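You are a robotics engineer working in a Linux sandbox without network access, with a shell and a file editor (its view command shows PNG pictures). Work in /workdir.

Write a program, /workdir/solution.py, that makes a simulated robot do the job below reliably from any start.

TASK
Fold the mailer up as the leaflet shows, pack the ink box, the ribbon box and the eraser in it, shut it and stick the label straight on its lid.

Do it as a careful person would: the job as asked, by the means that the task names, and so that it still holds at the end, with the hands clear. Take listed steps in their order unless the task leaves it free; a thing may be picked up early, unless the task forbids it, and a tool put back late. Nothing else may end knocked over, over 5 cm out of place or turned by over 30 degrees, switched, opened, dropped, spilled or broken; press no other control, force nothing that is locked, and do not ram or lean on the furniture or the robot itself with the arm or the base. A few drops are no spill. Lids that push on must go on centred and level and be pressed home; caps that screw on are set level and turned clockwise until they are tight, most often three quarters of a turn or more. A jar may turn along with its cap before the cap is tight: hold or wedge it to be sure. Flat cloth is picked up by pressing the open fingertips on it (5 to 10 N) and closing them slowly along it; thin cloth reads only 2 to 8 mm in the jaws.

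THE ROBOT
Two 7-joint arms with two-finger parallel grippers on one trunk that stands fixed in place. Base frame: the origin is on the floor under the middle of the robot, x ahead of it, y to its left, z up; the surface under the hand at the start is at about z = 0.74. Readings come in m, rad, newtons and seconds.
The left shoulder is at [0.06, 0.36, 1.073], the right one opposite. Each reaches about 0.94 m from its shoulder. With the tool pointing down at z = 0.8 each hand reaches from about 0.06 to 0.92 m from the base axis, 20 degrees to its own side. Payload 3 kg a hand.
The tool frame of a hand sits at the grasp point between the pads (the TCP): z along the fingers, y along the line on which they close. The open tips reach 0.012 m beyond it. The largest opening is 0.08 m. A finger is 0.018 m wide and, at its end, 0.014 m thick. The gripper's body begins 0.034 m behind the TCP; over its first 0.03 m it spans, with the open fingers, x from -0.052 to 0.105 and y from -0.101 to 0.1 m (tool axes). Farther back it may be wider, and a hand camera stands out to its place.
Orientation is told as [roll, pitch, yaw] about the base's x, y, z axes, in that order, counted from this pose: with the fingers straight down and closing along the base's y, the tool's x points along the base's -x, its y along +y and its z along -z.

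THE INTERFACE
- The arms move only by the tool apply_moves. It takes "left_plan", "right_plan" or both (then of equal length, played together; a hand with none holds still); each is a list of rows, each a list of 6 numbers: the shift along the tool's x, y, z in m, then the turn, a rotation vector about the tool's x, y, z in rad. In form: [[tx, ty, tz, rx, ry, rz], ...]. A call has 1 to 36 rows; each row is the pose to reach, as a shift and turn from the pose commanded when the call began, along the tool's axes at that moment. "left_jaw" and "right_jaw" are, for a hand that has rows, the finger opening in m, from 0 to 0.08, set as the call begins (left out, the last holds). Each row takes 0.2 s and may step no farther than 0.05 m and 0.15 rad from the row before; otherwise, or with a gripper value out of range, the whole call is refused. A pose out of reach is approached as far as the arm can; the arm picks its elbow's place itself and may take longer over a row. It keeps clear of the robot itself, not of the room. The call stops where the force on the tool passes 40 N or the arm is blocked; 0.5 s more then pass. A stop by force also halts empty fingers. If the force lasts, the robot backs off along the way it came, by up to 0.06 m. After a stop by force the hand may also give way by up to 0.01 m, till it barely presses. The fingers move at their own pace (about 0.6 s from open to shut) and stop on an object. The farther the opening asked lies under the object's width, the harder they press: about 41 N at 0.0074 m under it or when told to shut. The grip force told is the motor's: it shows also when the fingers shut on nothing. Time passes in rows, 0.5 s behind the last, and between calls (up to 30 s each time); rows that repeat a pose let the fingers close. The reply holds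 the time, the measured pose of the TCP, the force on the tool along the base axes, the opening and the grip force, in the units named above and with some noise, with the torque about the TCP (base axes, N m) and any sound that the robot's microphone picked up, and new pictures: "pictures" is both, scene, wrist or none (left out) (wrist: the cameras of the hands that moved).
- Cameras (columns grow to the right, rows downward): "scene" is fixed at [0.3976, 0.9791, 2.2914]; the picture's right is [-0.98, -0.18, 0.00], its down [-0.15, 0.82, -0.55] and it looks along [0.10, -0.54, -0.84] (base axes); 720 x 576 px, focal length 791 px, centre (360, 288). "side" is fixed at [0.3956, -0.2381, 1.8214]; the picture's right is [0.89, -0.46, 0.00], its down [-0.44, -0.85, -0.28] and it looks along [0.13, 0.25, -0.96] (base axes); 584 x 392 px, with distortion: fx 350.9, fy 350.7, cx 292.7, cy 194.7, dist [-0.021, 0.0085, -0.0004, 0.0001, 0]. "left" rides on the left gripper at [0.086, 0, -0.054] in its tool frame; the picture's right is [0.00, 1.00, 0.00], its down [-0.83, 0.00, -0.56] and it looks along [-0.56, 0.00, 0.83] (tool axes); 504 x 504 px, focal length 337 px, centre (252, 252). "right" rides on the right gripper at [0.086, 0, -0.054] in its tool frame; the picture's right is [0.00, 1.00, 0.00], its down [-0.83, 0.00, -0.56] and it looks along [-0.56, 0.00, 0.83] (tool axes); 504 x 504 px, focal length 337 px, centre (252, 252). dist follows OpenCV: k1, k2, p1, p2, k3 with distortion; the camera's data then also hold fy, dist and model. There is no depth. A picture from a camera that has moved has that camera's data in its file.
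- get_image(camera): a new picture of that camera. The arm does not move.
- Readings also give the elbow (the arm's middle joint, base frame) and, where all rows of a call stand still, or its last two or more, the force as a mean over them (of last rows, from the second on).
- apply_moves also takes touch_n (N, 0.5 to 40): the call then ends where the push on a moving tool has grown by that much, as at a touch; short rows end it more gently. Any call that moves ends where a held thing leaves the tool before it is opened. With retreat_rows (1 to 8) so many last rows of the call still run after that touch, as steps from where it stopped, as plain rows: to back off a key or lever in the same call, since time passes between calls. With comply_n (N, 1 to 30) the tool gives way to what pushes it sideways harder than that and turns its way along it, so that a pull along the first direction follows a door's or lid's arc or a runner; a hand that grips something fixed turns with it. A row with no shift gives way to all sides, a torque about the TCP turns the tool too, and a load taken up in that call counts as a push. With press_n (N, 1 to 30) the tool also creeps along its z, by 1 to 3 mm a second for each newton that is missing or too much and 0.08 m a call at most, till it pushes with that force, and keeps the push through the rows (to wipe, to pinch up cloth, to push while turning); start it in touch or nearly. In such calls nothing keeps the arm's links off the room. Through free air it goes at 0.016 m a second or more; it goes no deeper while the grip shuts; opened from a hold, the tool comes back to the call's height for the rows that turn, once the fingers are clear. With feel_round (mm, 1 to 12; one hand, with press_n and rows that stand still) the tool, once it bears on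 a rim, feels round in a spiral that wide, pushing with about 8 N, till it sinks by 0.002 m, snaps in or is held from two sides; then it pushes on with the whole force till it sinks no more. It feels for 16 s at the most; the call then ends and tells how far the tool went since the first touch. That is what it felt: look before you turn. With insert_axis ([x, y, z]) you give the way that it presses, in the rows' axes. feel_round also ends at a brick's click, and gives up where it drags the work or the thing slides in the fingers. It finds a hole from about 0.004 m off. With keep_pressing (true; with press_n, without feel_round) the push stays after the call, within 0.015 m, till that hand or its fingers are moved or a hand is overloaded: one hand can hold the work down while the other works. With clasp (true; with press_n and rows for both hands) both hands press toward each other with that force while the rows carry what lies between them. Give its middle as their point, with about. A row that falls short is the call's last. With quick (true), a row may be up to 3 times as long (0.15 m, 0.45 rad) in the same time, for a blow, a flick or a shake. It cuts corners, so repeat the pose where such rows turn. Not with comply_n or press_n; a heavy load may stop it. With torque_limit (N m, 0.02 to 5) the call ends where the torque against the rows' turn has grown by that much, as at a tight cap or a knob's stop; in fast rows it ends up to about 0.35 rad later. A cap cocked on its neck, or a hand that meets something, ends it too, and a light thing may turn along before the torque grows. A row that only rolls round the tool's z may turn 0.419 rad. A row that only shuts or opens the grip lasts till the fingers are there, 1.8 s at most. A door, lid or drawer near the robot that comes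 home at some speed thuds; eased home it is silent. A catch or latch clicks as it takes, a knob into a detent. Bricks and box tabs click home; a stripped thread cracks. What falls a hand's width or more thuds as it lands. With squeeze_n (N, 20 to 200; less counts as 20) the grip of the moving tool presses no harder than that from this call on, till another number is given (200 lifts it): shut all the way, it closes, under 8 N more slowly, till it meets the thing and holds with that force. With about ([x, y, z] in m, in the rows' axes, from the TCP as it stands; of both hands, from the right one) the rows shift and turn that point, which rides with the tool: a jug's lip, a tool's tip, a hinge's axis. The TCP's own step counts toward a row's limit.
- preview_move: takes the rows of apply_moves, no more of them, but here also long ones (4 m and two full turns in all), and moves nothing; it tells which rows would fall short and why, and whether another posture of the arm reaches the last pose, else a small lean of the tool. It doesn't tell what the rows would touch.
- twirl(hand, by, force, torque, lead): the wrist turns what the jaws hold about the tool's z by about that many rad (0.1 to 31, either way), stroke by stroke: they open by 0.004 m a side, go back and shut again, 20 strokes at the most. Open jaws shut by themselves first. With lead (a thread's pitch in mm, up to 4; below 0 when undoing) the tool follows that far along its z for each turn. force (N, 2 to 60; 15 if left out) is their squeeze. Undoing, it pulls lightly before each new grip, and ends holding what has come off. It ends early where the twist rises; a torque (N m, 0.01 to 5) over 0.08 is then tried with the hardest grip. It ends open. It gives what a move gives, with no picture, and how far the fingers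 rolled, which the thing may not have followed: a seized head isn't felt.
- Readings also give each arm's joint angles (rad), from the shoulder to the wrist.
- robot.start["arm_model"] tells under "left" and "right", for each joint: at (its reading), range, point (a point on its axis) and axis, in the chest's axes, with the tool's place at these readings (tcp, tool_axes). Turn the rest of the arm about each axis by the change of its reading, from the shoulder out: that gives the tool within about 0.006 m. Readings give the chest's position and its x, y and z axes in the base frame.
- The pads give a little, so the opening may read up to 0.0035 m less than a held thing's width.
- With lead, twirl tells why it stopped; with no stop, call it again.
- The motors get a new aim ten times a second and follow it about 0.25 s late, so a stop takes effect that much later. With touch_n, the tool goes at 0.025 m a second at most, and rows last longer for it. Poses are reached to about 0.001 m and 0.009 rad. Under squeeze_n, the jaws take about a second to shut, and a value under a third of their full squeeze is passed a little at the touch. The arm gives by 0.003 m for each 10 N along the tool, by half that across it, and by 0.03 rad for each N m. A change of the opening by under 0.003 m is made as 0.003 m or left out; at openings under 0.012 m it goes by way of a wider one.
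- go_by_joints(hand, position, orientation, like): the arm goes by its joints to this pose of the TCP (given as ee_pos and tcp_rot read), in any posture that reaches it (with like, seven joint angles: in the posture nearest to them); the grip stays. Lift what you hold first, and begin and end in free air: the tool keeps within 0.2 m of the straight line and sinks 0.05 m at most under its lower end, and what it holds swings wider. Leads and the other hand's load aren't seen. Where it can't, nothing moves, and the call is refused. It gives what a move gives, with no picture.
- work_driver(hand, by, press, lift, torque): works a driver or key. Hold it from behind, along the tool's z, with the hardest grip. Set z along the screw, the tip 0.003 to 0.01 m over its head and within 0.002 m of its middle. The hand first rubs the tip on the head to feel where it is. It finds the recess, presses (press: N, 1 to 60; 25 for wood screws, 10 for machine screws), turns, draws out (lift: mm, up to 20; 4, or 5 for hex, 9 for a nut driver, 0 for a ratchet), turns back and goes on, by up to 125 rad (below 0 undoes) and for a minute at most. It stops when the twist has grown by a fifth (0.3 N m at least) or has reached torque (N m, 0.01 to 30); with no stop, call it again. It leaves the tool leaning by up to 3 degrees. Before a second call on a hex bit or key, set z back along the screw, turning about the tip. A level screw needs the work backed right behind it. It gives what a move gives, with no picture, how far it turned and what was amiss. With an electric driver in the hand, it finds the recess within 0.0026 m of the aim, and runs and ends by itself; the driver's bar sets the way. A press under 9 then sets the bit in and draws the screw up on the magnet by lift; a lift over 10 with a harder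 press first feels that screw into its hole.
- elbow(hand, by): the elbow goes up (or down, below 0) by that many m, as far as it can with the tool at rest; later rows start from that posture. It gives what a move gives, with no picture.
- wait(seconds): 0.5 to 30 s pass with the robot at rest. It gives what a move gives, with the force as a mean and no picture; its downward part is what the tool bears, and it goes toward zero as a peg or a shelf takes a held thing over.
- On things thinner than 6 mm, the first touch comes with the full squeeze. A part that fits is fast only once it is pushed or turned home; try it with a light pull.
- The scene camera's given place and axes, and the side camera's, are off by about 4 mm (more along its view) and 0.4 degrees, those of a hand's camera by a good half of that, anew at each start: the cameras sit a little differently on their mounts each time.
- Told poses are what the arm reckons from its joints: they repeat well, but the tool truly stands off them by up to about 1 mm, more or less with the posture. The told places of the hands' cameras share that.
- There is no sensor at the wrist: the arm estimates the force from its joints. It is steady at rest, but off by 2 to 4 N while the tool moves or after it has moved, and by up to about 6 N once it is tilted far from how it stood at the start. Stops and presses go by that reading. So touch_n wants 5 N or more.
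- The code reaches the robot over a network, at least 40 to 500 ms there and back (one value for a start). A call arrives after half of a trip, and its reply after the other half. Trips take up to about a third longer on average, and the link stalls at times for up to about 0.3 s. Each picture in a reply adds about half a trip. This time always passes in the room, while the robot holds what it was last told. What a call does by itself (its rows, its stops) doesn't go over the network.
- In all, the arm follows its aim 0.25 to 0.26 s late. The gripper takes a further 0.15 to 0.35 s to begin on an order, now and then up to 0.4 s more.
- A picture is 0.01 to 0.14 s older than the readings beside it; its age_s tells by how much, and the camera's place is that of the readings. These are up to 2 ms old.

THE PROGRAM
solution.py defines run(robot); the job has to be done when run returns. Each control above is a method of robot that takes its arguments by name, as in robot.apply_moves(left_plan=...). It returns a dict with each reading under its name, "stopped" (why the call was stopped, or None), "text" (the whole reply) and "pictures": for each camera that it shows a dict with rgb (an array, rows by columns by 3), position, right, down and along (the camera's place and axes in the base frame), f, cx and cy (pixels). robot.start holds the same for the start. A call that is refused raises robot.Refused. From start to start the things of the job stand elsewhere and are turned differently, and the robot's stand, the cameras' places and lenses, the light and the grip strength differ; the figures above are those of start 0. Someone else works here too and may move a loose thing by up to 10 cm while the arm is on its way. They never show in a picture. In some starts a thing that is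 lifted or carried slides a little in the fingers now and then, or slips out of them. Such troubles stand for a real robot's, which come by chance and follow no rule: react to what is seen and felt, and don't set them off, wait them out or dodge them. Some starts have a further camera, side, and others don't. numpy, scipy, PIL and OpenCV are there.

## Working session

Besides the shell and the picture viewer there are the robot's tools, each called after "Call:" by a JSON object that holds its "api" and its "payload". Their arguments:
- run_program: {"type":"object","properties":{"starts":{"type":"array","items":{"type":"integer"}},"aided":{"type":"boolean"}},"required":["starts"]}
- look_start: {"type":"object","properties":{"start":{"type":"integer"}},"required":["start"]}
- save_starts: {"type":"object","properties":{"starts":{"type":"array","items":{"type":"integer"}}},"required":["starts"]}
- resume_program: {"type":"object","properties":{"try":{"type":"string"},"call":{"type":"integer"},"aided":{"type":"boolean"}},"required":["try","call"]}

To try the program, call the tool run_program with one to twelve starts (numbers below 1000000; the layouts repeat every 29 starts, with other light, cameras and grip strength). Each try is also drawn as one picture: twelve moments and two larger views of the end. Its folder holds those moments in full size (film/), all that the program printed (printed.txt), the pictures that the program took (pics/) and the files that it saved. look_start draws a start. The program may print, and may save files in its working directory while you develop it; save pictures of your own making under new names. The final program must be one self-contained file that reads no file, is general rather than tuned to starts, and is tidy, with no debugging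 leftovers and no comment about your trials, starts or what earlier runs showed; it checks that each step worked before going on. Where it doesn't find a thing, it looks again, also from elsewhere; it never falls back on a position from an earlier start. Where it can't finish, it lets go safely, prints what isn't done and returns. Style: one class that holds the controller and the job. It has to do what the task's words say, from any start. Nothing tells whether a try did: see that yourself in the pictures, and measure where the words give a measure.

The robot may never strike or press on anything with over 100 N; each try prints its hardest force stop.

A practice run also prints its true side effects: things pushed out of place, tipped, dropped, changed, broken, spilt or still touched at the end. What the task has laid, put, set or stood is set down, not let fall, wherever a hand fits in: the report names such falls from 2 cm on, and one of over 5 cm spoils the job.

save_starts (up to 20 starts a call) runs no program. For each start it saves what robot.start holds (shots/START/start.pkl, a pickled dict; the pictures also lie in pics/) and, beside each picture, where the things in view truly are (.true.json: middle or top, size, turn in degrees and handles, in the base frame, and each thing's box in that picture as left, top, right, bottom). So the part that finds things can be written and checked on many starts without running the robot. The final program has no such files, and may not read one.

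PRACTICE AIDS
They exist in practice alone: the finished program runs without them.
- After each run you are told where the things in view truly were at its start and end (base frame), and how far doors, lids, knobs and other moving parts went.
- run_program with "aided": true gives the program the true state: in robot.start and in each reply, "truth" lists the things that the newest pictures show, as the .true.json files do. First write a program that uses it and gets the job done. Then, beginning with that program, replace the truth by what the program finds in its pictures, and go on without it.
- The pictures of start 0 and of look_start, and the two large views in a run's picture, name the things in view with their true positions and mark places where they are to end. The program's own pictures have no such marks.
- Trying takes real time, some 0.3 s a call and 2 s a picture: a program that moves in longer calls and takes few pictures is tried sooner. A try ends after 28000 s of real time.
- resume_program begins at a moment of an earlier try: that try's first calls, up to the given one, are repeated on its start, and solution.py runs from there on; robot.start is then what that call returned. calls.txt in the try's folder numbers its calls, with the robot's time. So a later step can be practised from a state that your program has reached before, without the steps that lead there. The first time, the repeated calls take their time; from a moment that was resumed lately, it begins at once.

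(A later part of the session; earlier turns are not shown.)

```bash
cd /workdir; ls; ls src dev; wc -l src/*; cat src/a_head.py src/b_motion.py
```

```text
__pycache__
dev
pics
runs
shots
solution.py
src
start0
tmp
dev:
__pycache__
cols.py
ed.py
fk.py
last.sh
layouts.py
lc.sh
lg.sh
lib.py
mk.sh
model.py
mont.py
probe.py
rect.py
steps.py
stub.py
tops.py
vt.py

src:
a_head.py
b_motion.py
c_vision.py
d_table.py
e_fold.py
f_finish.py
f_label.py
  149 src/a_head.py
  127 src/b_motion.py
  207 src/c_vision.py
  304 src/d_table.py
  347 src/e_fold.py
  136 src/f_finish.py
  135 src/f_label.py
 1405 total
"""Folds the mailer, packs it, shuts it and labels it.

Lengths are in mm and angles in degrees. A hand's pose is a 4x4 matrix with the tool's axes
and its origin between the fingertips. The mailer's frame has its origin under the middle of
the base panel, y toward the lid and z up.
"""
import re

import cv2
import numpy as np
from scipy.optimize import least_squares
from scipy.spatial.transform import Rotation

TABLE = 740.0
TIP = 12.0
PIXEL = 0.5
HANDS = ('left', 'right')
SIGN = {'left': -1, 'right': 1}
PARTNER = {'left': 'right', 'right': 'left'}
DOWN = np.diag([1.0, -1.0, -1.0])
CAMERA = np.array([86.0, 0.0, -54.0 - TIP])
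CAMERA_AXIS = np.array([-0.56, 0.0, 0.83])

CARD = 3.0
# name: parent, direction away from the hinge, the hinge's place in that direction, outline when flat
MIDDLE_PANELS = {
    'base': (None, None, None, [(93.3, -51.5), (93.3, 51.5)]),
    'front': ('base', (0, -1), 51.5, [(90, -107.5), (90, -51.5)]),
    'back': ('base', (0, 1), 51.5, [(90, 51.5), (90, 108.3)]),
    'lid': ('back', (0, 1), 108.3, [(82, 108.3), (82, 208)]),
    'tuck': ('lid', (0, 1), 208, [(76.5, 208), (76.5, 236), (74.5, 244.5), (70, 250.5), (62, 255.5), (54, 257)]),
}
EAR = [(90, 54), (132.5, 54), (136, 58), (136, 89), (113, 103.5), (90, 105)]
SIDE_PANELS = {
    'front ear': ('front', 90, [(x, -y) for x, y in EAR]),
    'back ear': ('back', 90, EAR),
    'wing': ('lid', 82, [(82, 110), (90, 111.5), (99, 116), (108, 123.5), (120, 138), (128.5, 152), (128.5, 183), (82, 199)]),
    'outer': ('base', 93.3, [(93.3, -52.5), (150.4, -52.5), (150.4, 52.5), (93.3, 52.5)]),
    'ridge': ('outer', 150.4, [(150.4, -48.5), (157.1, -48.5), (157.1, 48.5), (150.4, 48.5)]),
    'inner': ('ridge', 157.1, [(157.1, -48.3), (210, -45.7), (210, 45.7), (157.1, 48.3)]),
}
PANELS = {name: (parent, out, hinge, np.array(half + [(-x, y) for x, y in half[::-1]]))
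          for name, (parent, out, hinge, half) in MIDDLE_PANELS.items()}
PANELS.update({f'{side} {name}': (parent if parent in MIDDLE_PANELS else f'{side} {parent}', (sign, 0), hinge,
                                  np.array(outline) * [sign, 1])
               for side, sign in SIGN.items() for name, (parent, hinge, outline) in SIDE_PANELS.items()})
HINGES = list(PANELS)[1:]
ITEMS = {'ink box': (72, 44, 18), 'ribbon box': (76, 40, 17), 'eraser': (66, 30, 17)}
FEEDER = 59

CELL = 5
GRID = np.stack(np.meshgrid(np.arange(100, 1050, CELL), np.arange(-700, 750, CELL), [TABLE], indexing='ij'), -1)[:, :, 0]
# What the hands sweep while they fold, in the mailer's frame: near the table, and lower than an item.
WORK_ZONE = [(90, -135), (305, -50), (305, 20), (250, 200), (125, 305), (25, 315)]
LOW_ZONE = [(90, -140), (280, -50), (280, 20), (150, 200), (40, 290)]
HAND_OUTLINE = np.array([(x, y, 0) for x in (-26, 26) for y in np.linspace(-102, 102, 9)]
                        + [(x, y, 0) for x in (-53, 65, 106) for y in (-19, 19)] + [(0, -102, 0), (0, 102, 0)])


def cos(degrees):
    return np.cos(np.radians(degrees))


def sin(degrees):
    return np.sin(np.radians(degrees))


def spin(vector):
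    """The turn given by a rotation vector in rad."""
    return cv2.Rodrigues(np.asarray(vector, float))[0]


def rot(axis, degrees):
    """The turn about the axis 'x', 'y' or 'z'."""
    return spin(np.radians(degrees) * np.eye(3)['xyz'.index(axis)])


def pose(point, turn=np.eye(3), at=(0, 0, 0)):
    """The pose with this turn whose own point `at` lies at `point`."""
    matrix = np.eye(4)
    matrix[:3, :3] = turn
    matrix[:3, 3] = np.asarray(point, float) - turn @ np.asarray(at, float)
    return matrix


def hand(azimuth, lean=0, roll=0):
    """Fingers down, camera toward `azimuth`; the body leans that way and rolls to its left."""
    return rot('z', azimuth) @ rot('y', lean) @ rot('x', -roll) @ DOWN


def flat(x, y, yaw):
    """A frame on the table."""
    return pose([x, y, TABLE], rot('z', yaw))


def polar(radius, degrees, across=0):
    """The point at `radius` along a ray and `across` behind it (clockwise)."""
    return np.array([radius * cos(degrees) + across * sin(degrees), radius * sin(degrees) - across * cos(degrees)])


def raised(target, height):
    return pose([0, 0, height]) @ target


def heading(matrix):
    return np.degrees(np.arctan2(matrix[1, 0], matrix[0, 0]))


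def corners(*spans):
    return np.stack(np.meshgrid(*spans), -1).reshape(-1, len(spans))


def apply(matrix, points):
    return np.asarray(points, float) @ matrix[:3, :3].T + matrix[:3, 3]


def climb(score, place, steps):
    """The frame in the plane of `place` with the best score nearby, by ever smaller shifts and turns."""
    for step in steps:
        moves = [pose([x, y, 0], rot('z', yaw)) for x, y, yaw in step * np.r_[np.eye(3), -np.eye(3)]]
        for _ in range(15):
            best = max([place] + [place @ move for move in moves], key=score)
            if best is place:
                break
            place = best
    return place


def wrap(degrees, period=360):
    return (degrees + period / 2) % period - period / 2


class MailerJob:
    """The controller of both arms and the job that they do."""

    def __init__(self, robot):
        self.robot = robot
        self.reading = robot.start
        self.aim = {name: self.measured(name) for name in HANDS}
        self.jaw = {}
        self.mount = {name: np.eye(4) for name in HANDS}
        self.grey = {}
        self.brown = {name: np.array([0.23, -0.015]) for name in HANDS}
        self.base = None
        self.main, self.other = 'right', 'left'
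        self.items = {}
        self.label = self.edge = self.room = self.footing = None
        self.angle = dict.fromkeys(HINGES, 0.0)

    # ---------------------------------------------------------------- moving

    def measured(self, name):
        turn = Rotation.from_euler('xyz', self.reading[name + '_tcp_rot']).as_matrix() @ hand(180)
        return pose(1000 * np.array(self.reading[name + '_ee_pos']), turn, (0, 0, -TIP))

    def rows(self, name, poses):
        """The poses as rows of apply_moves."""
        shift = pose([0, 0, -TIP])
        start = np.linalg.inv(self.aim[name] @ shift)
        steps = [start @ target @ shift for target in poses]
        return [[*(step[:3, 3] / 1000).tolist(), *Rotation.from_matrix(step[:3, :3]).as_rotvec().tolist()]
                for step in steps]

    def subdivide(self, paths, step, turn):
        """Paths of equal length whose rows are at most `step` mm and `turn` degrees apart."""
        legs = max(len(path) for path in paths.values())
        paths = {name: [self.aim[name], *path, *[path[-1]] * (legs - len(path))] for name, path in paths.items()}
        result = {name: [] for name in paths}
        for leg in range(legs):
            ends = {name: (path[leg], path[leg + 1]) for name, path in paths.items()}
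            turns = {name: Rotation.from_matrix(a[:3, :3].T @ b[:3, :3]) for name, (a, b) in ends.items()}
            count = max(max(np.linalg.norm(b[:3, 3] - a[:3, 3]) / step, np.degrees(turns[name].magnitude()) / turn)
                        for name, (a, b) in ends.items())
            count = int(np.ceil(count - 1e-6))
            for name, (a, b) in ends.items():
                for part in np.arange(1, count + 1) / count:
                    result[name].append(pose(a[:3, 3] + part * (b[:3, 3] - a[:3, 3]),
                                             a[:3, :3] @ (turns[name] ** part).as_matrix()))
        return result

    def move(self, paths, step=30, turn=7, rest=1, jaw=None, patient=True, **options):
        """Takes the hands through their poses. Returns whether a touch that was asked for ended it.
        Card that slips under a finger gives a jolt that stops both arms; after one such stop they go on."""
        paths = {name: path + [paths[name][-1]] * (rest + (not path)) for name, path in self.subdivide(paths, step, turn).items()}
        orders = {}
        for name in paths:
            if jaw not in (None, self.jaw.get(name)):
                self.jaw[name], orders[name + '_jaw'] = jaw, jaw / 1000
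        while any(paths.values()):
            plans = {name: self.rows(name, path[:22]) for name, path in paths.items()}
            count = len(next(iter(plans.values())))
            self.reading = self.robot.apply_moves(**{name + '_plan': rows for name, rows in plans.items()},
                                                  **orders, **options)
            orders, stop = {}, self.reading['stopped']
            if not stop and 'out of reach' not in self.reading['text']:
                self.aim.update({name: path[count - 1] for name, path in paths.items()})
                paths = {name: path[count:] for name, path in paths.items()}
                continue
            before, self.aim = self.aim, {name: self.measured(name) for name in HANDS}
            if not stop:
                raise RuntimeError('a pose is out of reach')
            if 'as was asked' in stop:
                return True
            if 'left the tool' not in stop:
                if not patient or max(np.linalg.norm(self.reading[name + '_wrist_force']) for name in HANDS) > 25:
                    raise RuntimeError(stop)
                patient = False
            for name in before.keys() - paths.keys():
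                if np.linalg.norm((before[name] - self.aim[name])[:3, 3]) > 2:
                    self.move({name: [before[name]]}, step=3, patient=False)
            row = re.search(r'row (\d+)', stop)
            count = max(int(row.group(1)) - 2, 0) if row else count - 1
            return self.move({name: path[count:] for name, path in paths.items()}, step, turn, 2, None, patient, **options)
        return False

    def settle(self, targets, **options):
        """Moves through free air and takes up what the hands stand off their aim."""
        self.move({name: [target] for name, target in targets.items()}, step=20, rest=2, **options)
        self.aim.update({name: self.measured(name) for name in targets})

    @staticmethod
    def twist(name, target):
        """The hand's heading, counted outward from straight ahead, in the range that its wrist can turn through."""
        side = np.cross(target[:3, 1], [0, 0, -1])
        return wrap(-SIGN[name] * np.degrees(np.arctan2(side[1], side[0])) - 125) + 125

    def travel(self, name, target, height=110, jaw=None):
        """Goes up, out to its own side, along while it turns the way round that the wrist allows, in and down."""
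        start, sign, via = self.aim[name], SIGN[name], []
        twists = self.twist(name, start), self.twist(name, target)
        if np.linalg.norm((target - start)[:2, 3]) > 25 or np.ptp(twists) > 20:
            first, last = (raised(end, max(TABLE + height - end[2, 3], 0)) for end in (start, target))
            out, back = (pose([0, -sign * max(sign * (end - self.aim[PARTNER[name]])[1, 3] + 280, 0), 0]) @ end
                         for end in (first, last))
            halfway = [pose((out + back)[:3, 3] / 2, hand(-sign * np.mean(twists)))] * int(np.ptp(twists) > 140)
            self.move({name: [first, out, *halfway, back]}, step=40, turn=8, rest=0, jaw=jaw)
            self.straighten(name)
            via = [last]
        self.move({name: [*via, target]}, rest=2, jaw=jaw)
        self.aim[name] = self.measured(name)

    def withdraw(self, name):
        self.travel(name, pose([480, -380 * SIGN[name], 1040], hand(180)), height=200)

    def straighten(self, name):
        """Keeps the elbow up and a little outward, away from the other arm; the hand ends where it is."""
        target, joints = self.aim[name], np.array(self.reading[name + '_joint angles'])
        x, y = apply(target, (0, 0, -220))[:2] - (60, -360 * SIGN[name])
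        bearing = SIGN[name] * np.arctan2(y, x)
        like = np.array([bearing - 0.2, joints[1], 0.2, joints[3], 0, joints[5],
                         np.radians(self.twist(name, target) - 180) + bearing])
        if abs(joints[2] - like[2]) > 0.25 or abs(joints[4]) > 2:
            self.swing(name, target, like=like.tolist())

    def swing(self, name, target, **options):
        """Goes to the pose by the joints, if that can be done."""
        angles = Rotation.from_matrix(target[:3, :3] @ hand(180).T).as_euler('xyz')
        try:
            self.reading = self.robot.go_by_joints(hand=name, position=(apply(target, (0, 0, -TIP)) / 1000).tolist(),
                                                   orientation=angles.tolist(), **options)
        except self.robot.Refused:
            return
        self.aim[name] = self.measured(name)

    def recover(self, trouble):
        """Lets go and lifts both hands after a step has failed."""
        print('starting over after:', trouble)
        self.aim = {name: self.measured(name) for name in HANDS}
        for name in HANDS:
            if self.aim[name][2, 3] < TABLE + 150:
                self.let_go(name, 20)

    def viewpoint(self, target, turn, distance):
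        """The pose from which the hand's camera looks at `target`."""
        return pose(target, turn, CAMERA + distance * CAMERA_AXIS)
```

```bash
cd /workdir; cat src/c_vision.py
```

```text
    # ---------------------------------------------------------------- seeing

    def camera(self, view):
        """The calibrated pose of the camera that took the picture."""
        return view['told'] @ self.mount[view['hand']]

    def project(self, view, points):
        local = apply(np.linalg.inv(self.camera(view)), points)
        return view['f'] * local[..., :2] / np.maximum(local[..., 2:], 1) + (view['cx'], view['cy']) - PIXEL

    @staticmethod
    def sample(image, pixels, outside=0):
        pixels = pixels.astype(np.float32)
        return cv2.remap(image, pixels[..., 0], pixels[..., 1], cv2.INTER_LINEAR, borderValue=outside)

    @staticmethod
    def paint(image, pixels, value=1):
        """Fills the convex hull of the pixels."""
        cv2.fillConvexPoly(image, cv2.convexHull(np.round(16 * pixels.clip(-4000, 4000)).astype(np.int32)), value, shift=4)

    def hand_parts(self, name):
        """The corners of boxes that enclose the hand."""
        half = 500 * self.reading[name + '_opening']
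        boxes = [[(-12, 12), (sign * (half - 2), sign * (half + depth)), span]
                 for sign in (-1, 1) for depth, span in ((18, (-20, 2)), (30, (-50, -18)))]
        boxes += [[(-30, 30), (-105, 105), (-115, -44)], [(-55, 108), (-22, 22), (-105, -50)],
                  [(-55, 55), (-55, 55), (-280, -115)]]
        return [apply(self.measured(name), corners(*box)) for box in boxes]

    def develop(self, name, picture):
        """A picture with its camera, its colours relative to the table's, and where no hand hides the view."""
        axes = np.array([picture['right'], picture['down'], picture['along']]).T
        view = {'hand': name, 'told': pose(1000 * np.array(picture['position']), Rotation.from_matrix(axes).as_matrix()),
                'f': picture['f'], 'cx': picture['cx'], 'cy': picture['cy']}
        hidden = np.zeros(picture['rgb'].shape[:2], np.uint8)
        ahead = np.linalg.inv(view['told'])
        for owner in HANDS:
            for part in self.hand_parts(owner)[:4 if owner == name else None]:
                if apply(ahead, part)[:, 2].min() > 5:
                    self.paint(hidden, self.project(view, part))
        view['clear'] = 1 - cv2.dilate(hidden, np.ones((9, 9), np.uint8))
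        rgb = cv2.GaussianBlur(picture['rgb'].astype(np.float32), (0, 0), 0.7) + 2
        if name not in self.grey:
            pixels = self.project(view, GRID[(abs(GRID[..., 0] - 550) < 150) & (abs(GRID[..., 1]) < 500)][None])
            colours = self.sample(rgb, pixels)[self.sample(view['clear'], pixels) > 0]
            shares = colours / colours.sum(1, keepdims=True)
            grey = np.full(3, 1 / 3)
            for width in (0.07, 0.04, 0.02, 0.02):
                grey = np.median(shares[np.linalg.norm(shares - grey, axis=1) < width], axis=0)
            self.grey[name] = 3 * grey
        rgb /= self.grey[name].astype(np.float32)
        view['light'] = rgb.mean(2)
        view['level'] = np.median(view['light'])
        red, green, blue = np.moveaxis(rgb / view['light'][..., None], 2, 0)
        view['tint'] = np.dstack([(red - blue) / 2, (red + blue) / 2 - green])
        view['card'] = self.cardness(view)
        return view

    def look(self, names=HANDS):
        """Fresh views from these hands."""
        self.reading = self.robot.apply_moves(**{name + '_plan': [[0.0] * 6] for name in names}, pictures='wrist')
        return [self.develop(name, self.reading['pictures'][name]) for name in names]

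    def cardness(self, view):
        """From 0 to 1: how much each pixel has the card's colour."""
        brown = self.brown[view['hand']]
        share = view['tint'] @ brown / (brown @ brown)
        aside = np.linalg.norm(view['tint'] - share[..., None] * brown, axis=2)
        return (np.clip((share - 0.3) / 0.4, 0, 1) * (aside < 0.1) * (share < 1.9)).astype(np.float32)

    @staticmethod
    def panel_frames(base, angle):
        frames = {'base': base}
        for name in HINGES:
            parent, (x, y), hinge, _ = PANELS[name]
            point = (x * hinge, y * hinge, CARD / 2)
            frames[name] = frames[parent] @ pose(point, spin(np.radians(angle[name]) * np.array([y, -x, 0])), point)
        return frames

    @staticmethod
    def panel_corners(frames, name, height):
        outline = PANELS[name][3]
        return apply(frames[name], np.c_[outline, np.full(len(outline), height)])

    def silhouette(self, view, frames):
        mask = np.zeros_like(view['clear'])
        for name in frames:
            self.paint(mask, self.project(view, np.r_[self.panel_corners(frames, name, 0),
                                                      self.panel_corners(frames, name, CARD)]))
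        return mask

    def outline_errors(self, view, frames, window):
        """Points on the model's outline, their panels, how far the card's edge is seen outside them (px),
        and how they move in that direction (px per mm)."""
        points, normals, owners = [], [], []
        for name in frames:
            outline = self.panel_corners(frames, name, CARD / 2)
            pixels = self.project(view, outline)
            edges = np.roll(pixels, -1, 0) - pixels
            lengths = np.linalg.norm(edges, axis=1) + 1e-9
            outward = edges[:, ::-1] * [1, -1] / lengths[:, None]
            outward *= np.sign(((pixels - pixels.mean(0)) * outward).sum())
            for a, b, normal, length in zip(outline, np.roll(outline, -1, 0), outward, lengths):
                count = int(min(length, np.linalg.norm(b - a)) / 4)
                points.append(a + (np.arange(count)[:, None] + 0.5) / max(count, 1) * (b - a))
                normals += [normal] * count
                owners += [name] * count
        points, normals, owners = np.concatenate(points), np.array(normals), np.array(owners)
        pixels = self.project(view, points)
        slopes = np.stack([((self.project(view, points + 0.01 * step) - pixels) * normals).sum(1) * 100
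                           for step in np.eye(3)], 1)
        thickness = abs((slopes * [frames[name][:3, 2] for name in owners]).sum(1)) * CARD / 2
        offsets = np.arange(-window, window) + 0.5
        lines = pixels[:, None] + (thickness[:, None] + offsets)[..., None] * normals[:, None]
        expected = self.sample(self.silhouette(view, frames), lines)
        keep = ((expected == (offsets < 0)) | (abs(offsets) < 2)).all(1) & self.sample(view['clear'], lines).all(1)
        errors = self.sample(view['card'], lines).sum(1) - window
        return points[keep], owners[keep], errors[keep], slopes[keep]

    def fit(self, views, loose=(), calibrate=False, windows=(16, 16, 10, 10, 6, 6, 4, 4, 4)):
        """Fits the mailer's place, the `loose` hinges and, if asked, the cameras' mounts to the card's outline.
        Returns the share of the outline that agrees."""
        loose = list(loose)
        spreads = np.array([30, 30, 0.2] + [0.3] * len(loose) + ([3] * 3 + [0.005] * 3) * 2 * calibrate)
        carried = {name: [name] for name in PANELS}
        for name in HINGES[::-1]:
            carried[PANELS[name][0]] += carried[name]
        total = np.zeros(len(spreads))
        for window in windows:
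            frames = self.panel_frames(self.base, self.angle)
            blocks, errors = [], []
            for view in views:
                points, owners, error, slopes = self.outline_errors(view, frames, window)
                block = np.zeros((len(points), len(spreads)))
                block[:, :2] = slopes[:, :2]
                block[:, 2] = np.cross(points - self.base[:3, 3], slopes)[:, 2]
                for column, name in enumerate(loose, 3):
                    _, (x, y), hinge, _ = PANELS[name]
                    arms = points - apply(frames[name], (x * hinge, y * hinge, CARD / 2))
                    block[:, column] = (np.cross(arms, slopes) @ frames[name][:3, :3] @ (y, -x, 0)
                                        * np.isin(owners, carried[name]))
                if calibrate:
                    camera, first = self.camera(view), 3 + len(loose) + 6 * HANDS.index(view['hand'])
                    block[:, first:first + 3] = -slopes @ camera[:3, :3]
                    block[:, first + 3:first + 6] = -np.cross(points - camera[:3, 3], slopes) @ camera[:3, :3]
                blocks.append(block)
                errors.append(error)
            block, errors = np.concatenate(blocks), np.concatenate(errors)
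            weights = 0.2 / (1 + (errors / (0.3 * window)) ** 2) ** (2 if window < 10 else 0.5)
            change = np.linalg.solve(block.T * weights @ block + np.diag(spreads ** -2.0),
                                     block.T @ (weights * errors) - total / spreads ** 2)
            total += change
            self.base = pose(self.base[:3, 3] + [*change[:2], 0], spin([0, 0, change[2]]) @ self.base[:3, :3])
            for name, step in zip(loose, change[3:]):
                self.angle[name] += np.degrees(step)
            for name, step in zip(HANDS, change[3 + len(loose):].reshape(-1, 6)):
                self.mount[name] = self.mount[name] @ pose(step[:3], spin(step[3:]))
        return np.mean(abs(errors) < 2) if len(errors) > 30 else 0.0

    def overlap(self, views, angle):
        """How well the model with these hinge angles covers the card in the views."""
        frames = self.panel_frames(self.base, {**self.angle, **angle})
        return sum((2 * view['card'][self.silhouette(view, frames) & view['clear'] > 0] - 1).sum() for view in views)

    def find_item(self, views, item):
        """The item's frame, from the outline of its colour in the view that shows it best, or None."""
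        length, width, height = ITEMS[item]
        block = corners((-length / 2, length / 2), (-width / 2, width / 2), (0, height))
        directions = np.array([cos(np.arange(0, 360, 10)), sin(np.arange(0, 360, 10))])
        best, found = 0.45, None
        for view in views:
            warm, pink = np.moveaxis(view['tint'], 2, 0)
            colour = {'ink box': warm < -0.07, 'ribbon box': (warm > 0.15) & (pink < -0.12),
                      'eraser': (warm > 0.03) & (pink > 0.09)}[item]
            colour = cv2.morphologyEx((colour & (view['light'] > 30)) * view['clear'], cv2.MORPH_OPEN, np.ones((3, 3), np.uint8))
            pale = (view['light'] > 1.45 * view['level']) & (view['card'] < 0.5)
            mask = cv2.morphologyEx((colour | pale) & view['clear'], cv2.MORPH_OPEN, np.ones((3, 3), np.uint8))
            count, labels = cv2.connectedComponents(cv2.morphologyEx(mask, cv2.MORPH_CLOSE, np.ones((5, 5), np.uint8)))
            votes = np.bincount(labels[colour > 0], minlength=count)[1:]
            for label in [1 + index for index in np.argsort(-votes)[:3] if votes[index] > 80]:
                pixels = np.argwhere(labels == label)[:, ::-1]
                centre = self.ground(view, pixels.mean(0), height)
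                if not 100 < centre[0] < 1000 or abs(centre[1]) > 700:
                    continue
                reach = pixels @ directions
                trusted = self.sample(view['clear'], (pixels[reach.argmax(0)] + 3 * directions.T)[None])[0]

                def errors(guess):
                    shown = self.project(view, apply(flat(*guess[:3]), block))
                    return np.r_[((shown @ directions).max(0) - reach.max(0) + guess[3]) * (0.05 + trusted), guess[3]]

                place = flat(*min((least_squares(errors, [*centre[:2], yaw, 0], loss='soft_l1') for yaw in (0, 60, 120)),
                                  key=lambda result: result.cost).x[:3])
                model, seen = np.zeros_like(mask), np.zeros_like(mask)
                self.paint(model, self.project(view, apply(place, block)))
                self.paint(seen, pixels)
                score = (model & seen).sum() / (model | seen).sum() * trusted.mean()
                if score > best:
                    best, found = score, place
        return found

    def ground(self, view, pixel, height):
        """Where the pixel's ray meets the level `height` above the table."""
        camera = self.camera(view)
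        ray = camera[:3, :3] @ [*(pixel + PIXEL - (view['cx'], view['cy'])), view['f']]
        return camera[:3, 3] + ray * (TABLE + height - camera[2, 3]) / ray[2]
```

```bash
cd /workdir; cat src/d_table.py
```

```text
    # ---------------------------------------------------------------- the table

    @staticmethod
    def cells(points):
        """The map's column and row at these points."""
        return (np.asarray(points)[..., 1::-1] - GRID[0, 0, 1::-1]) / CELL

    def lookup(self, chart, points):
        column, row = np.moveaxis(np.round(self.cells(points)).astype(int), -1, 0)
        return chart[row.clip(0, chart.shape[0] - 1), column.clip(0, chart.shape[1] - 1)]

    @staticmethod
    def distances(mask):
        """The distance of each cell from the mask, negative inside it."""
        mask = np.uint8(mask)
        return CELL * (cv2.distanceTransform(1 - mask, cv2.DIST_L2, 5) - cv2.distanceTransform(mask, cv2.DIST_L2, 5))

    def footprint(self, places):
        """The cells that the flat blank covers in any of these frames."""
        mask = np.zeros(GRID.shape[:2], np.uint8)
        for place in places:
            for name in PANELS:
                self.paint(mask, self.cells(self.panel_corners({name: place}, name, 0)))
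        return mask

    def item_outline(self, item):
        length, width, _ = ITEMS[item]
        return apply(self.items[item], corners(np.linspace(-length, length, 5) / 2, np.linspace(-width, width, 3) / 2, [0]))

    def overview(self, shift=0):
        """Views of the whole table from above."""
        views = []
        for x, y, lean in ((400, 280, -28), (540, 150, -20)):
            for name in HANDS:
                self.travel(name, pose([x, shift - y * SIGN[name], 1250], hand(180, lean), CAMERA), jaw=80)
            views += self.look()
        return views

    def find_blank(self, views):
        """Locates the flat blank anywhere on the table."""
        pixels = [self.project(view, GRID) for view in views]
        seen = sum(self.sample(view['clear'], at) for view, at in zip(views, pixels))
        card = sum(self.sample((2 * view['card'] - 1) * view['clear'], at) for view, at in zip(views, pixels))
        card = (card / np.maximum(seen, 1)).astype(np.float32)
        best, middle = -np.inf, 56
        for yaw in range(0, 360, 4):
            template = self.footprint([flat(*GRID[middle, middle, :2], yaw)])[:2 * middle + 1, :2 * middle + 1]
            score = cv2.filter2D(card, -1, template / template.sum(), borderType=cv2.BORDER_CONSTANT)
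            if score.max() > best:
                best, self.base = score.max(), flat(*GRID.reshape(-1, 3)[score.argmax(), :2], yaw)
        if best < 0.5:
            return False
        for name in HANDS:
            own = [view for view in views if view['hand'] == name]
            frames = self.panel_frames(self.base, self.angle)
            tints = np.concatenate([view['tint'][cv2.erode(self.silhouette(view, frames) & view['clear'],
                                                           np.ones((15, 15), np.uint8)) > 0] for view in own])
            if len(tints) > 500:
                self.brown[name] = np.median(tints, axis=0)
            for view in own:
                view['card'] = self.cardness(view)
        self.fit(views, windows=(12, 12, 8, 8))
        return True

    def chart(self, views):
        """Maps the table's near edge, the distance from things that must not be touched, and the distance
        from where the table is not free."""
        bare = np.zeros(GRID.shape[:2], np.uint8)
        for view in views:
            neutral = np.linalg.norm(cv2.blur(view['tint'], (5, 5)), axis=2) < 0.04
            light = view['light'] / np.median(view['light'][neutral & (view['clear'] > 0)])
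            even = cv2.morphologyEx(np.log(light), cv2.MORPH_GRADIENT, np.ones((3, 3), np.uint8)) < 0.12
            mask = np.uint8(neutral & even & (light > 0.5) & (light < 1.4)) & view['clear']
            _, labels, stats, _ = cv2.connectedComponentsWithStats(cv2.erode(mask, np.ones((5, 5), np.uint8)), connectivity=4)
            mask = np.uint8((stats[:, cv2.CC_STAT_AREA] > 2500)[labels] & (labels > 0))
            bare |= self.sample(cv2.dilate(mask, np.ones((7, 7), np.uint8)), self.project(view, GRID))
        loose = self.footprint([self.base])
        for item in self.items:
            self.paint(loose, self.cells(self.item_outline(item)))
        free = bare | cv2.dilate(loose, np.ones((7, 7), np.uint8))
        share = free[:, abs(GRID[0, :, 1]) < 450].mean(1) - 0.65
        first = np.cumsum(share[GRID[:, 0, 0] < 550][::-1])[::-1].argmax()
        self.edge = GRID[first, 0, 0]
        free[:first + 2] = 1
        blocked = cv2.morphologyEx(1 - free, cv2.MORPH_OPEN, np.ones((4, 4), np.uint8))
        _, regions = cv2.connectedComponents(1 - blocked, connectivity=4)
        blocked = regions != self.lookup(regions, self.base[:3, 3])
        blocked[GRID[..., 0] < 150] = True
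        self.room = self.distances(blocked)
        self.footing = self.distances(blocked | (GRID[..., 0] < self.edge))

    def survey(self):
        """Finds the flat blank, the items and the free table; looks from elsewhere if one is missing."""
        for shift in (0, 90, -90):
            views = self.overview(shift)
            found = {item: self.find_item(views, item) for item in ITEMS}
            if self.find_blank(views) and all(place is not None for place in found.values()):
                self.items, self.label = found, self.spot_label(views)
                return self.chart(views)
        raise RuntimeError('the blank and the three items were not all found')

    def rim(self, places):
        """Points along the flat blank's edge for each of the places (x, y, yaw)."""
        contour = max(cv2.findContours(self.footprint([flat(500, 0, 0)]), cv2.RETR_EXTERNAL, cv2.CHAIN_APPROX_NONE)[0],
                      key=len)[::3, 0]
        return self.spread(GRID[contour[:, 1], contour[:, 0], :2] - (500, 0), places)

    @staticmethod
    def spread(points, places):
        """The mailer's points (x, y) in the world for each of the places (x, y, yaw)."""
        x, y, yaw = np.moveaxis(np.asarray(places, float)[..., None], -2, 0)
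        u, v = np.transpose(points)
        return np.stack([x + u * cos(yaw) - v * sin(yaw), y + u * sin(yaw) + v * cos(yaw)], -1)

    def work_place(self):
        """Where to fold: lid away from the robot, the hands' sweep clear, the front wall on the table."""
        places = corners(np.arange(330, 600, 5), np.arange(-40, 180, 5), [-90])
        zone = np.array(WORK_ZONE + [(-x, y) for x, y in WORK_ZONE[::-1]])
        zone = np.linspace(zone, np.roll(zone, 1, 0), 12).reshape(-1, 2)
        clearance = self.lookup(self.room, self.spread(zone, places)).min(1)
        cost = (np.maximum(15 - clearance, 0) / 2) ** 2 + (np.maximum(self.edge + 140 - places[:, 0], 0) / 3) ** 2
        cost += (((places[:, :2] - (470, 20)) / (25, 40)) ** 2).sum(1)
        return places[cost.argmin()].astype(float)

    def route(self, goal):
        """Places that take the blank to the goal: slide, turn about its middle, slide."""
        middle = [(0, 45)]
        start = np.array([*self.base[:2, 3], heading(self.base)])
        ends = self.spread(middle, [start, goal])[:, 0]
        pivots = np.r_[ends, corners(np.arange(self.edge + 90, 720, 20), np.arange(-160, 280, 20))]
        short = wrap(goal[2] - start[2])
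        best, lowest = None, np.inf
        for turn in (short, short - 360 * np.sign(short)):
            steps = np.linspace(0, 1, 2 + int(abs(turn) / 5))
            yaws = start[2] + turn * np.r_[np.zeros(12), steps, np.ones(12)]
            centres = np.concatenate([np.linspace(ends[0], pivots, 12, endpoint=False), [pivots] * len(steps),
                                      np.linspace(pivots, ends[1], 13)[1:]]).swapaxes(0, 1)
            routes = np.dstack([centres - self.spread(middle, np.c_[0 * yaws, 0 * yaws, yaws])[:, 0],
                                np.broadcast_to(yaws, centres.shape[:2])])
            clearance = self.lookup(self.room, self.rim(routes)).min(2)
            cost = (np.maximum(25 - clearance, 0) ** 2).sum(1) + 2 * abs(turn)
            cost += np.linalg.norm(np.diff(centres, axis=1), axis=2).sum(1)
            if cost.min() < lowest:
                best, lowest = routes[cost.argmin()], cost.min()
        moving = np.r_[True, abs(np.diff(best, axis=0)).max(1) > 1e-6]
        return best[moving]

    def swept(self, route):
        """The distance from all that the blank and the fingers will pass over."""
        mask = self.footprint([flat(*place) for place in route])
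        self.paint(mask, self.cells(self.spread(LOW_ZONE + [(-x, y) for x, y in LOW_ZONE], route[-1])))
        return self.distances(mask)

    def comfort(self, name, target):
        """How far (mm or degrees) a pose with the fingers down is from the limits of reach and of the wrist."""
        offset = target[:2, 3] - (60, -360 * SIGN[name])
        twist = self.twist(name, target) + SIGN[name] * np.degrees(np.arctan2(offset[1], offset[0]))
        return min(795 - np.linalg.norm(offset), 290 - twist, twist)

    def clearance(self, target):
        return self.lookup(self.room, apply(target, HAND_OUTLINE)).min()

    def pins(self, route):
        """Fingertip poses in two opposite corners between ear and side flap, and how many places of the route
        they can take the blank through."""
        frames = [flat(*place) for place in route]
        options = []
        for across, along in ((1, 1), (1, -1), (-1, 1), (-1, -1)):
            choices = {}
            for name in HANDS:
                corner = SIGN[name] * np.array([across, along, 0])
                choices[name] = []
                for azimuth in (0, 90, 180, 270):
                    half = (14, 9, 0) if azimuth % 180 else (9, 14, 0)
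                    pin = pose(corner * (np.array([137, 53.5, 0]) + half) + (0, 0, 1.9), hand(azimuth))
                    path = [frame @ pin for frame in frames]
                    margins = [min(self.clearance(target), self.comfort(name, target),
                                   -SIGN[name] * (target[1, 3] - frame[1, 3]) - 20) for target, frame in zip(path, frames)]
                    margins = np.minimum.accumulate(margins)
                    jumps = abs(np.diff([self.twist(name, target) for target in path], prepend=self.twist(name, path[0])))
                    margins[np.cumsum(jumps > 90) > 0] = -1
                    choices[name].append((margins, pin, corner))
            for left in choices['left']:
                for right in choices['right']:
                    count = int((np.minimum(left[0], right[0]) > 0).sum())
                    ease = min(left[0][max(count - 1, 0)], 40) + min(right[0][max(count - 1, 0)], 40)
                    twists = [abs(self.twist(name, frames[count // 2] @ choice[1]) - 150)
                              for name, choice in zip(HANDS, (left, right))]
                    options.append((count + ease / 10 - sum(twists) / 200, count, {'left': left[1:], 'right': right[1:]}))
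        return max((option for option in options if option[1] > 1), key=lambda option: option[0], default=(0, 0, None))[1:]

    def slide_blank(self, route):
        """Cages the blank between two shut fingertips and takes it along the route as far as the arms allow."""
        count, pins = self.pins(route)
        if not count:
            raise RuntimeError('no room to take hold of the blank')
        outside = {name: pose(corner * 9) @ pin for name, (pin, corner) in pins.items()}
        for name in HANDS:
            self.travel(name, self.base @ raised(outside[name], 90), jaw=0)
        expected = self.base
        if self.fit(self.look()) < 0.4 or np.linalg.norm((self.base - expected)[:2, 3]) > 15:
            return
        self.settle({name: self.base @ raised(outside[name], 6) for name in HANDS})
        self.move({name: [self.base @ outside[name]] for name in HANDS}, step=1)
        self.move({name: [self.base @ pin] for name, (pin, _) in pins.items()}, step=4)
        frames = [flat(*place) for place in route[1:count]]
        self.move({name: [frame @ pin for frame in frames] for name, (pin, _) in pins.items()}, step=12, turn=3, rest=2)
        self.move({name: [frames[-1] @ outside[name], frames[-1] @ raised(outside[name], 10)] for name in HANDS}, step=6)

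    # ---------------------------------------------------------------- the items

    def grip_pose(self, name, item, height, lengthwise):
        """The roomiest way to take the item, and the opening that it will read."""
        length, width, _ = ITEMS[item]
        others = [self.item_outline(other) for other in self.items if other != item]
        options = []
        for azimuth in (0, 180, 90, 270)[:4 if lengthwise and length < 70 else 2]:
            span = length if azimuth % 180 else width
            for shift in (0, 12)[:1 if azimuth % 180 else 2]:
                target = self.items[item] @ pose([0, 0, height], hand(azimuth), (-shift, 0, 0))
                fingers = apply(target, corners((-9, 9), np.array([-1, 1]) * (min(span + 22, 80) / 2 + 14), [0]))
                gap = min([np.linalg.norm((fingers[:, None] - other)[..., :2], axis=2).min() for other in others] + [99])
                margin = min(self.clearance(target), self.comfort(name, target), gap - 8, 20)
                options.append((margin - shift / 3 - 6 * (span == length) - abs(self.twist(name, target) - 150) / 60,
                                target, span))
        return max(options, key=lambda option: option[0])[1:]

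    def pick(self, name, item, height, lengthwise=False):
        """Takes the item with the fingertips `height` above its bottom. Returns the hand's pose in the item's
        frame, or None if the item isn't where it was seen."""
        for _ in range(3):
            target, span = self.grip_pose(name, item, height, lengthwise)
            self.travel(name, raised(target, 85), jaw=80)
            expected, found = self.items[item], self.find_item(self.look([name]), item)
            if found is None:
                return None
            self.items[item] = found
            if np.linalg.norm((found - expected)[:2, 3]) < 20:
                break
        target, span = self.grip_pose(name, item, height, lengthwise)
        if abs(wrap(heading(target) - heading(self.aim[name]))) > 20:
            self.travel(name, raised(target, 85))
        self.settle({name: raised(target, 25)}, jaw=min(span + 22, 80))
        if self.move({name: [target]}, step=5, touch_n=7):
            return None
        self.move({name: [target]}, rest=5, jaw=0)
        return np.linalg.inv(self.items[item]) @ target if self.holds(name, span) else None

    def holds(self, name, span):
        return abs(1000 * self.reading[name + '_opening'] - span) < 7

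    def let_go(self, name, play=12):
        """Opens the jaws a little and lifts the hand off."""
        self.move({name: [self.aim[name]]}, rest=4, jaw=min(round(1000 * self.reading[name + '_opening']) + play, 80))
        self.move({name: [raised(self.aim[name], 70)]}, step=20)

    def park(self, item, swept):
        """Sets an item down where nothing will pass."""
        name = 'left' if self.items[item][1, 3] > self.base[1, 3] else 'right'
        self.withdraw(PARTNER[name])
        grip = self.pick(name, item, 5, lengthwise=True)
        if grip is not None:
            here = self.aim[name]
            spots = GRID[::2, ::2].reshape(-1, 3)
            radius = np.linalg.norm(spots[:, :2] - (60, -360 * SIGN[name]), axis=1)
            cost = np.linalg.norm(spots[:, :2] - here[:2, 3], axis=1) + 2 * np.maximum(abs(radius - 500) - 130, 0)
            cost += 40 * np.maximum(60 - self.lookup(swept, spots), 0) + 40 * np.maximum(65 - self.lookup(self.footing, spots), 0)
            for other in self.items.keys() - {item}:
                cost += 40 * np.maximum(105 - np.linalg.norm(spots[:, :2] - self.items[other][:2, 3], axis=1), 0)
            outline = apply(here, HAND_OUTLINE) - here[:3, 3]
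            cost += 20 * np.maximum(20 - self.lookup(self.room, spots[:, None] + outline).min(1), 0)
            ways = np.linspace(here[:3, 3], spots, 10)[1:, :, None]
            blocked = self.lookup(self.room, ways + outline).min((0, 2)) < 0
            best = (cost + 150 * blocked).argmin()
            there = pose([*spots[best, :2], here[2, 3]], here[:3, :3])
            lift = 90 if blocked[best] else 26
            self.move({name: [raised(here, lift), raised(there, lift), raised(there, 8)]}, step=20)
            self.move({name: [raised(there, 0.5)]}, step=3, touch_n=6)
            self.items[item] = there @ np.linalg.inv(grip)
        self.let_go(name)

    def make_room(self):
        """Clears the items away and brings the blank to the place for folding."""
        goal = None
        for _ in range(10):
            self.survey()
            wanted = self.work_place()
            if goal is None or abs(wanted - goal).max() > 30:
                goal = wanted
            arrived = abs(self.base[:2, 3] - goal[:2]).max() < 10 and abs(wrap(heading(self.base) - goal[2])) < 3
            route = self.route(goal)
            swept = self.swept(route)
            crowding = [item for item in ITEMS if self.lookup(swept, self.item_outline(item)).min() < (0 if arrived else 12)]
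            if arrived and not crowding:
                return
            try:
                for item in crowding:
                    self.park(item, swept)
                if not crowding:
                    self.slide_blank(route)
            except RuntimeError as trouble:
                self.recover(trouble)
        raise RuntimeError('the blank could not be brought to a clear place')
```

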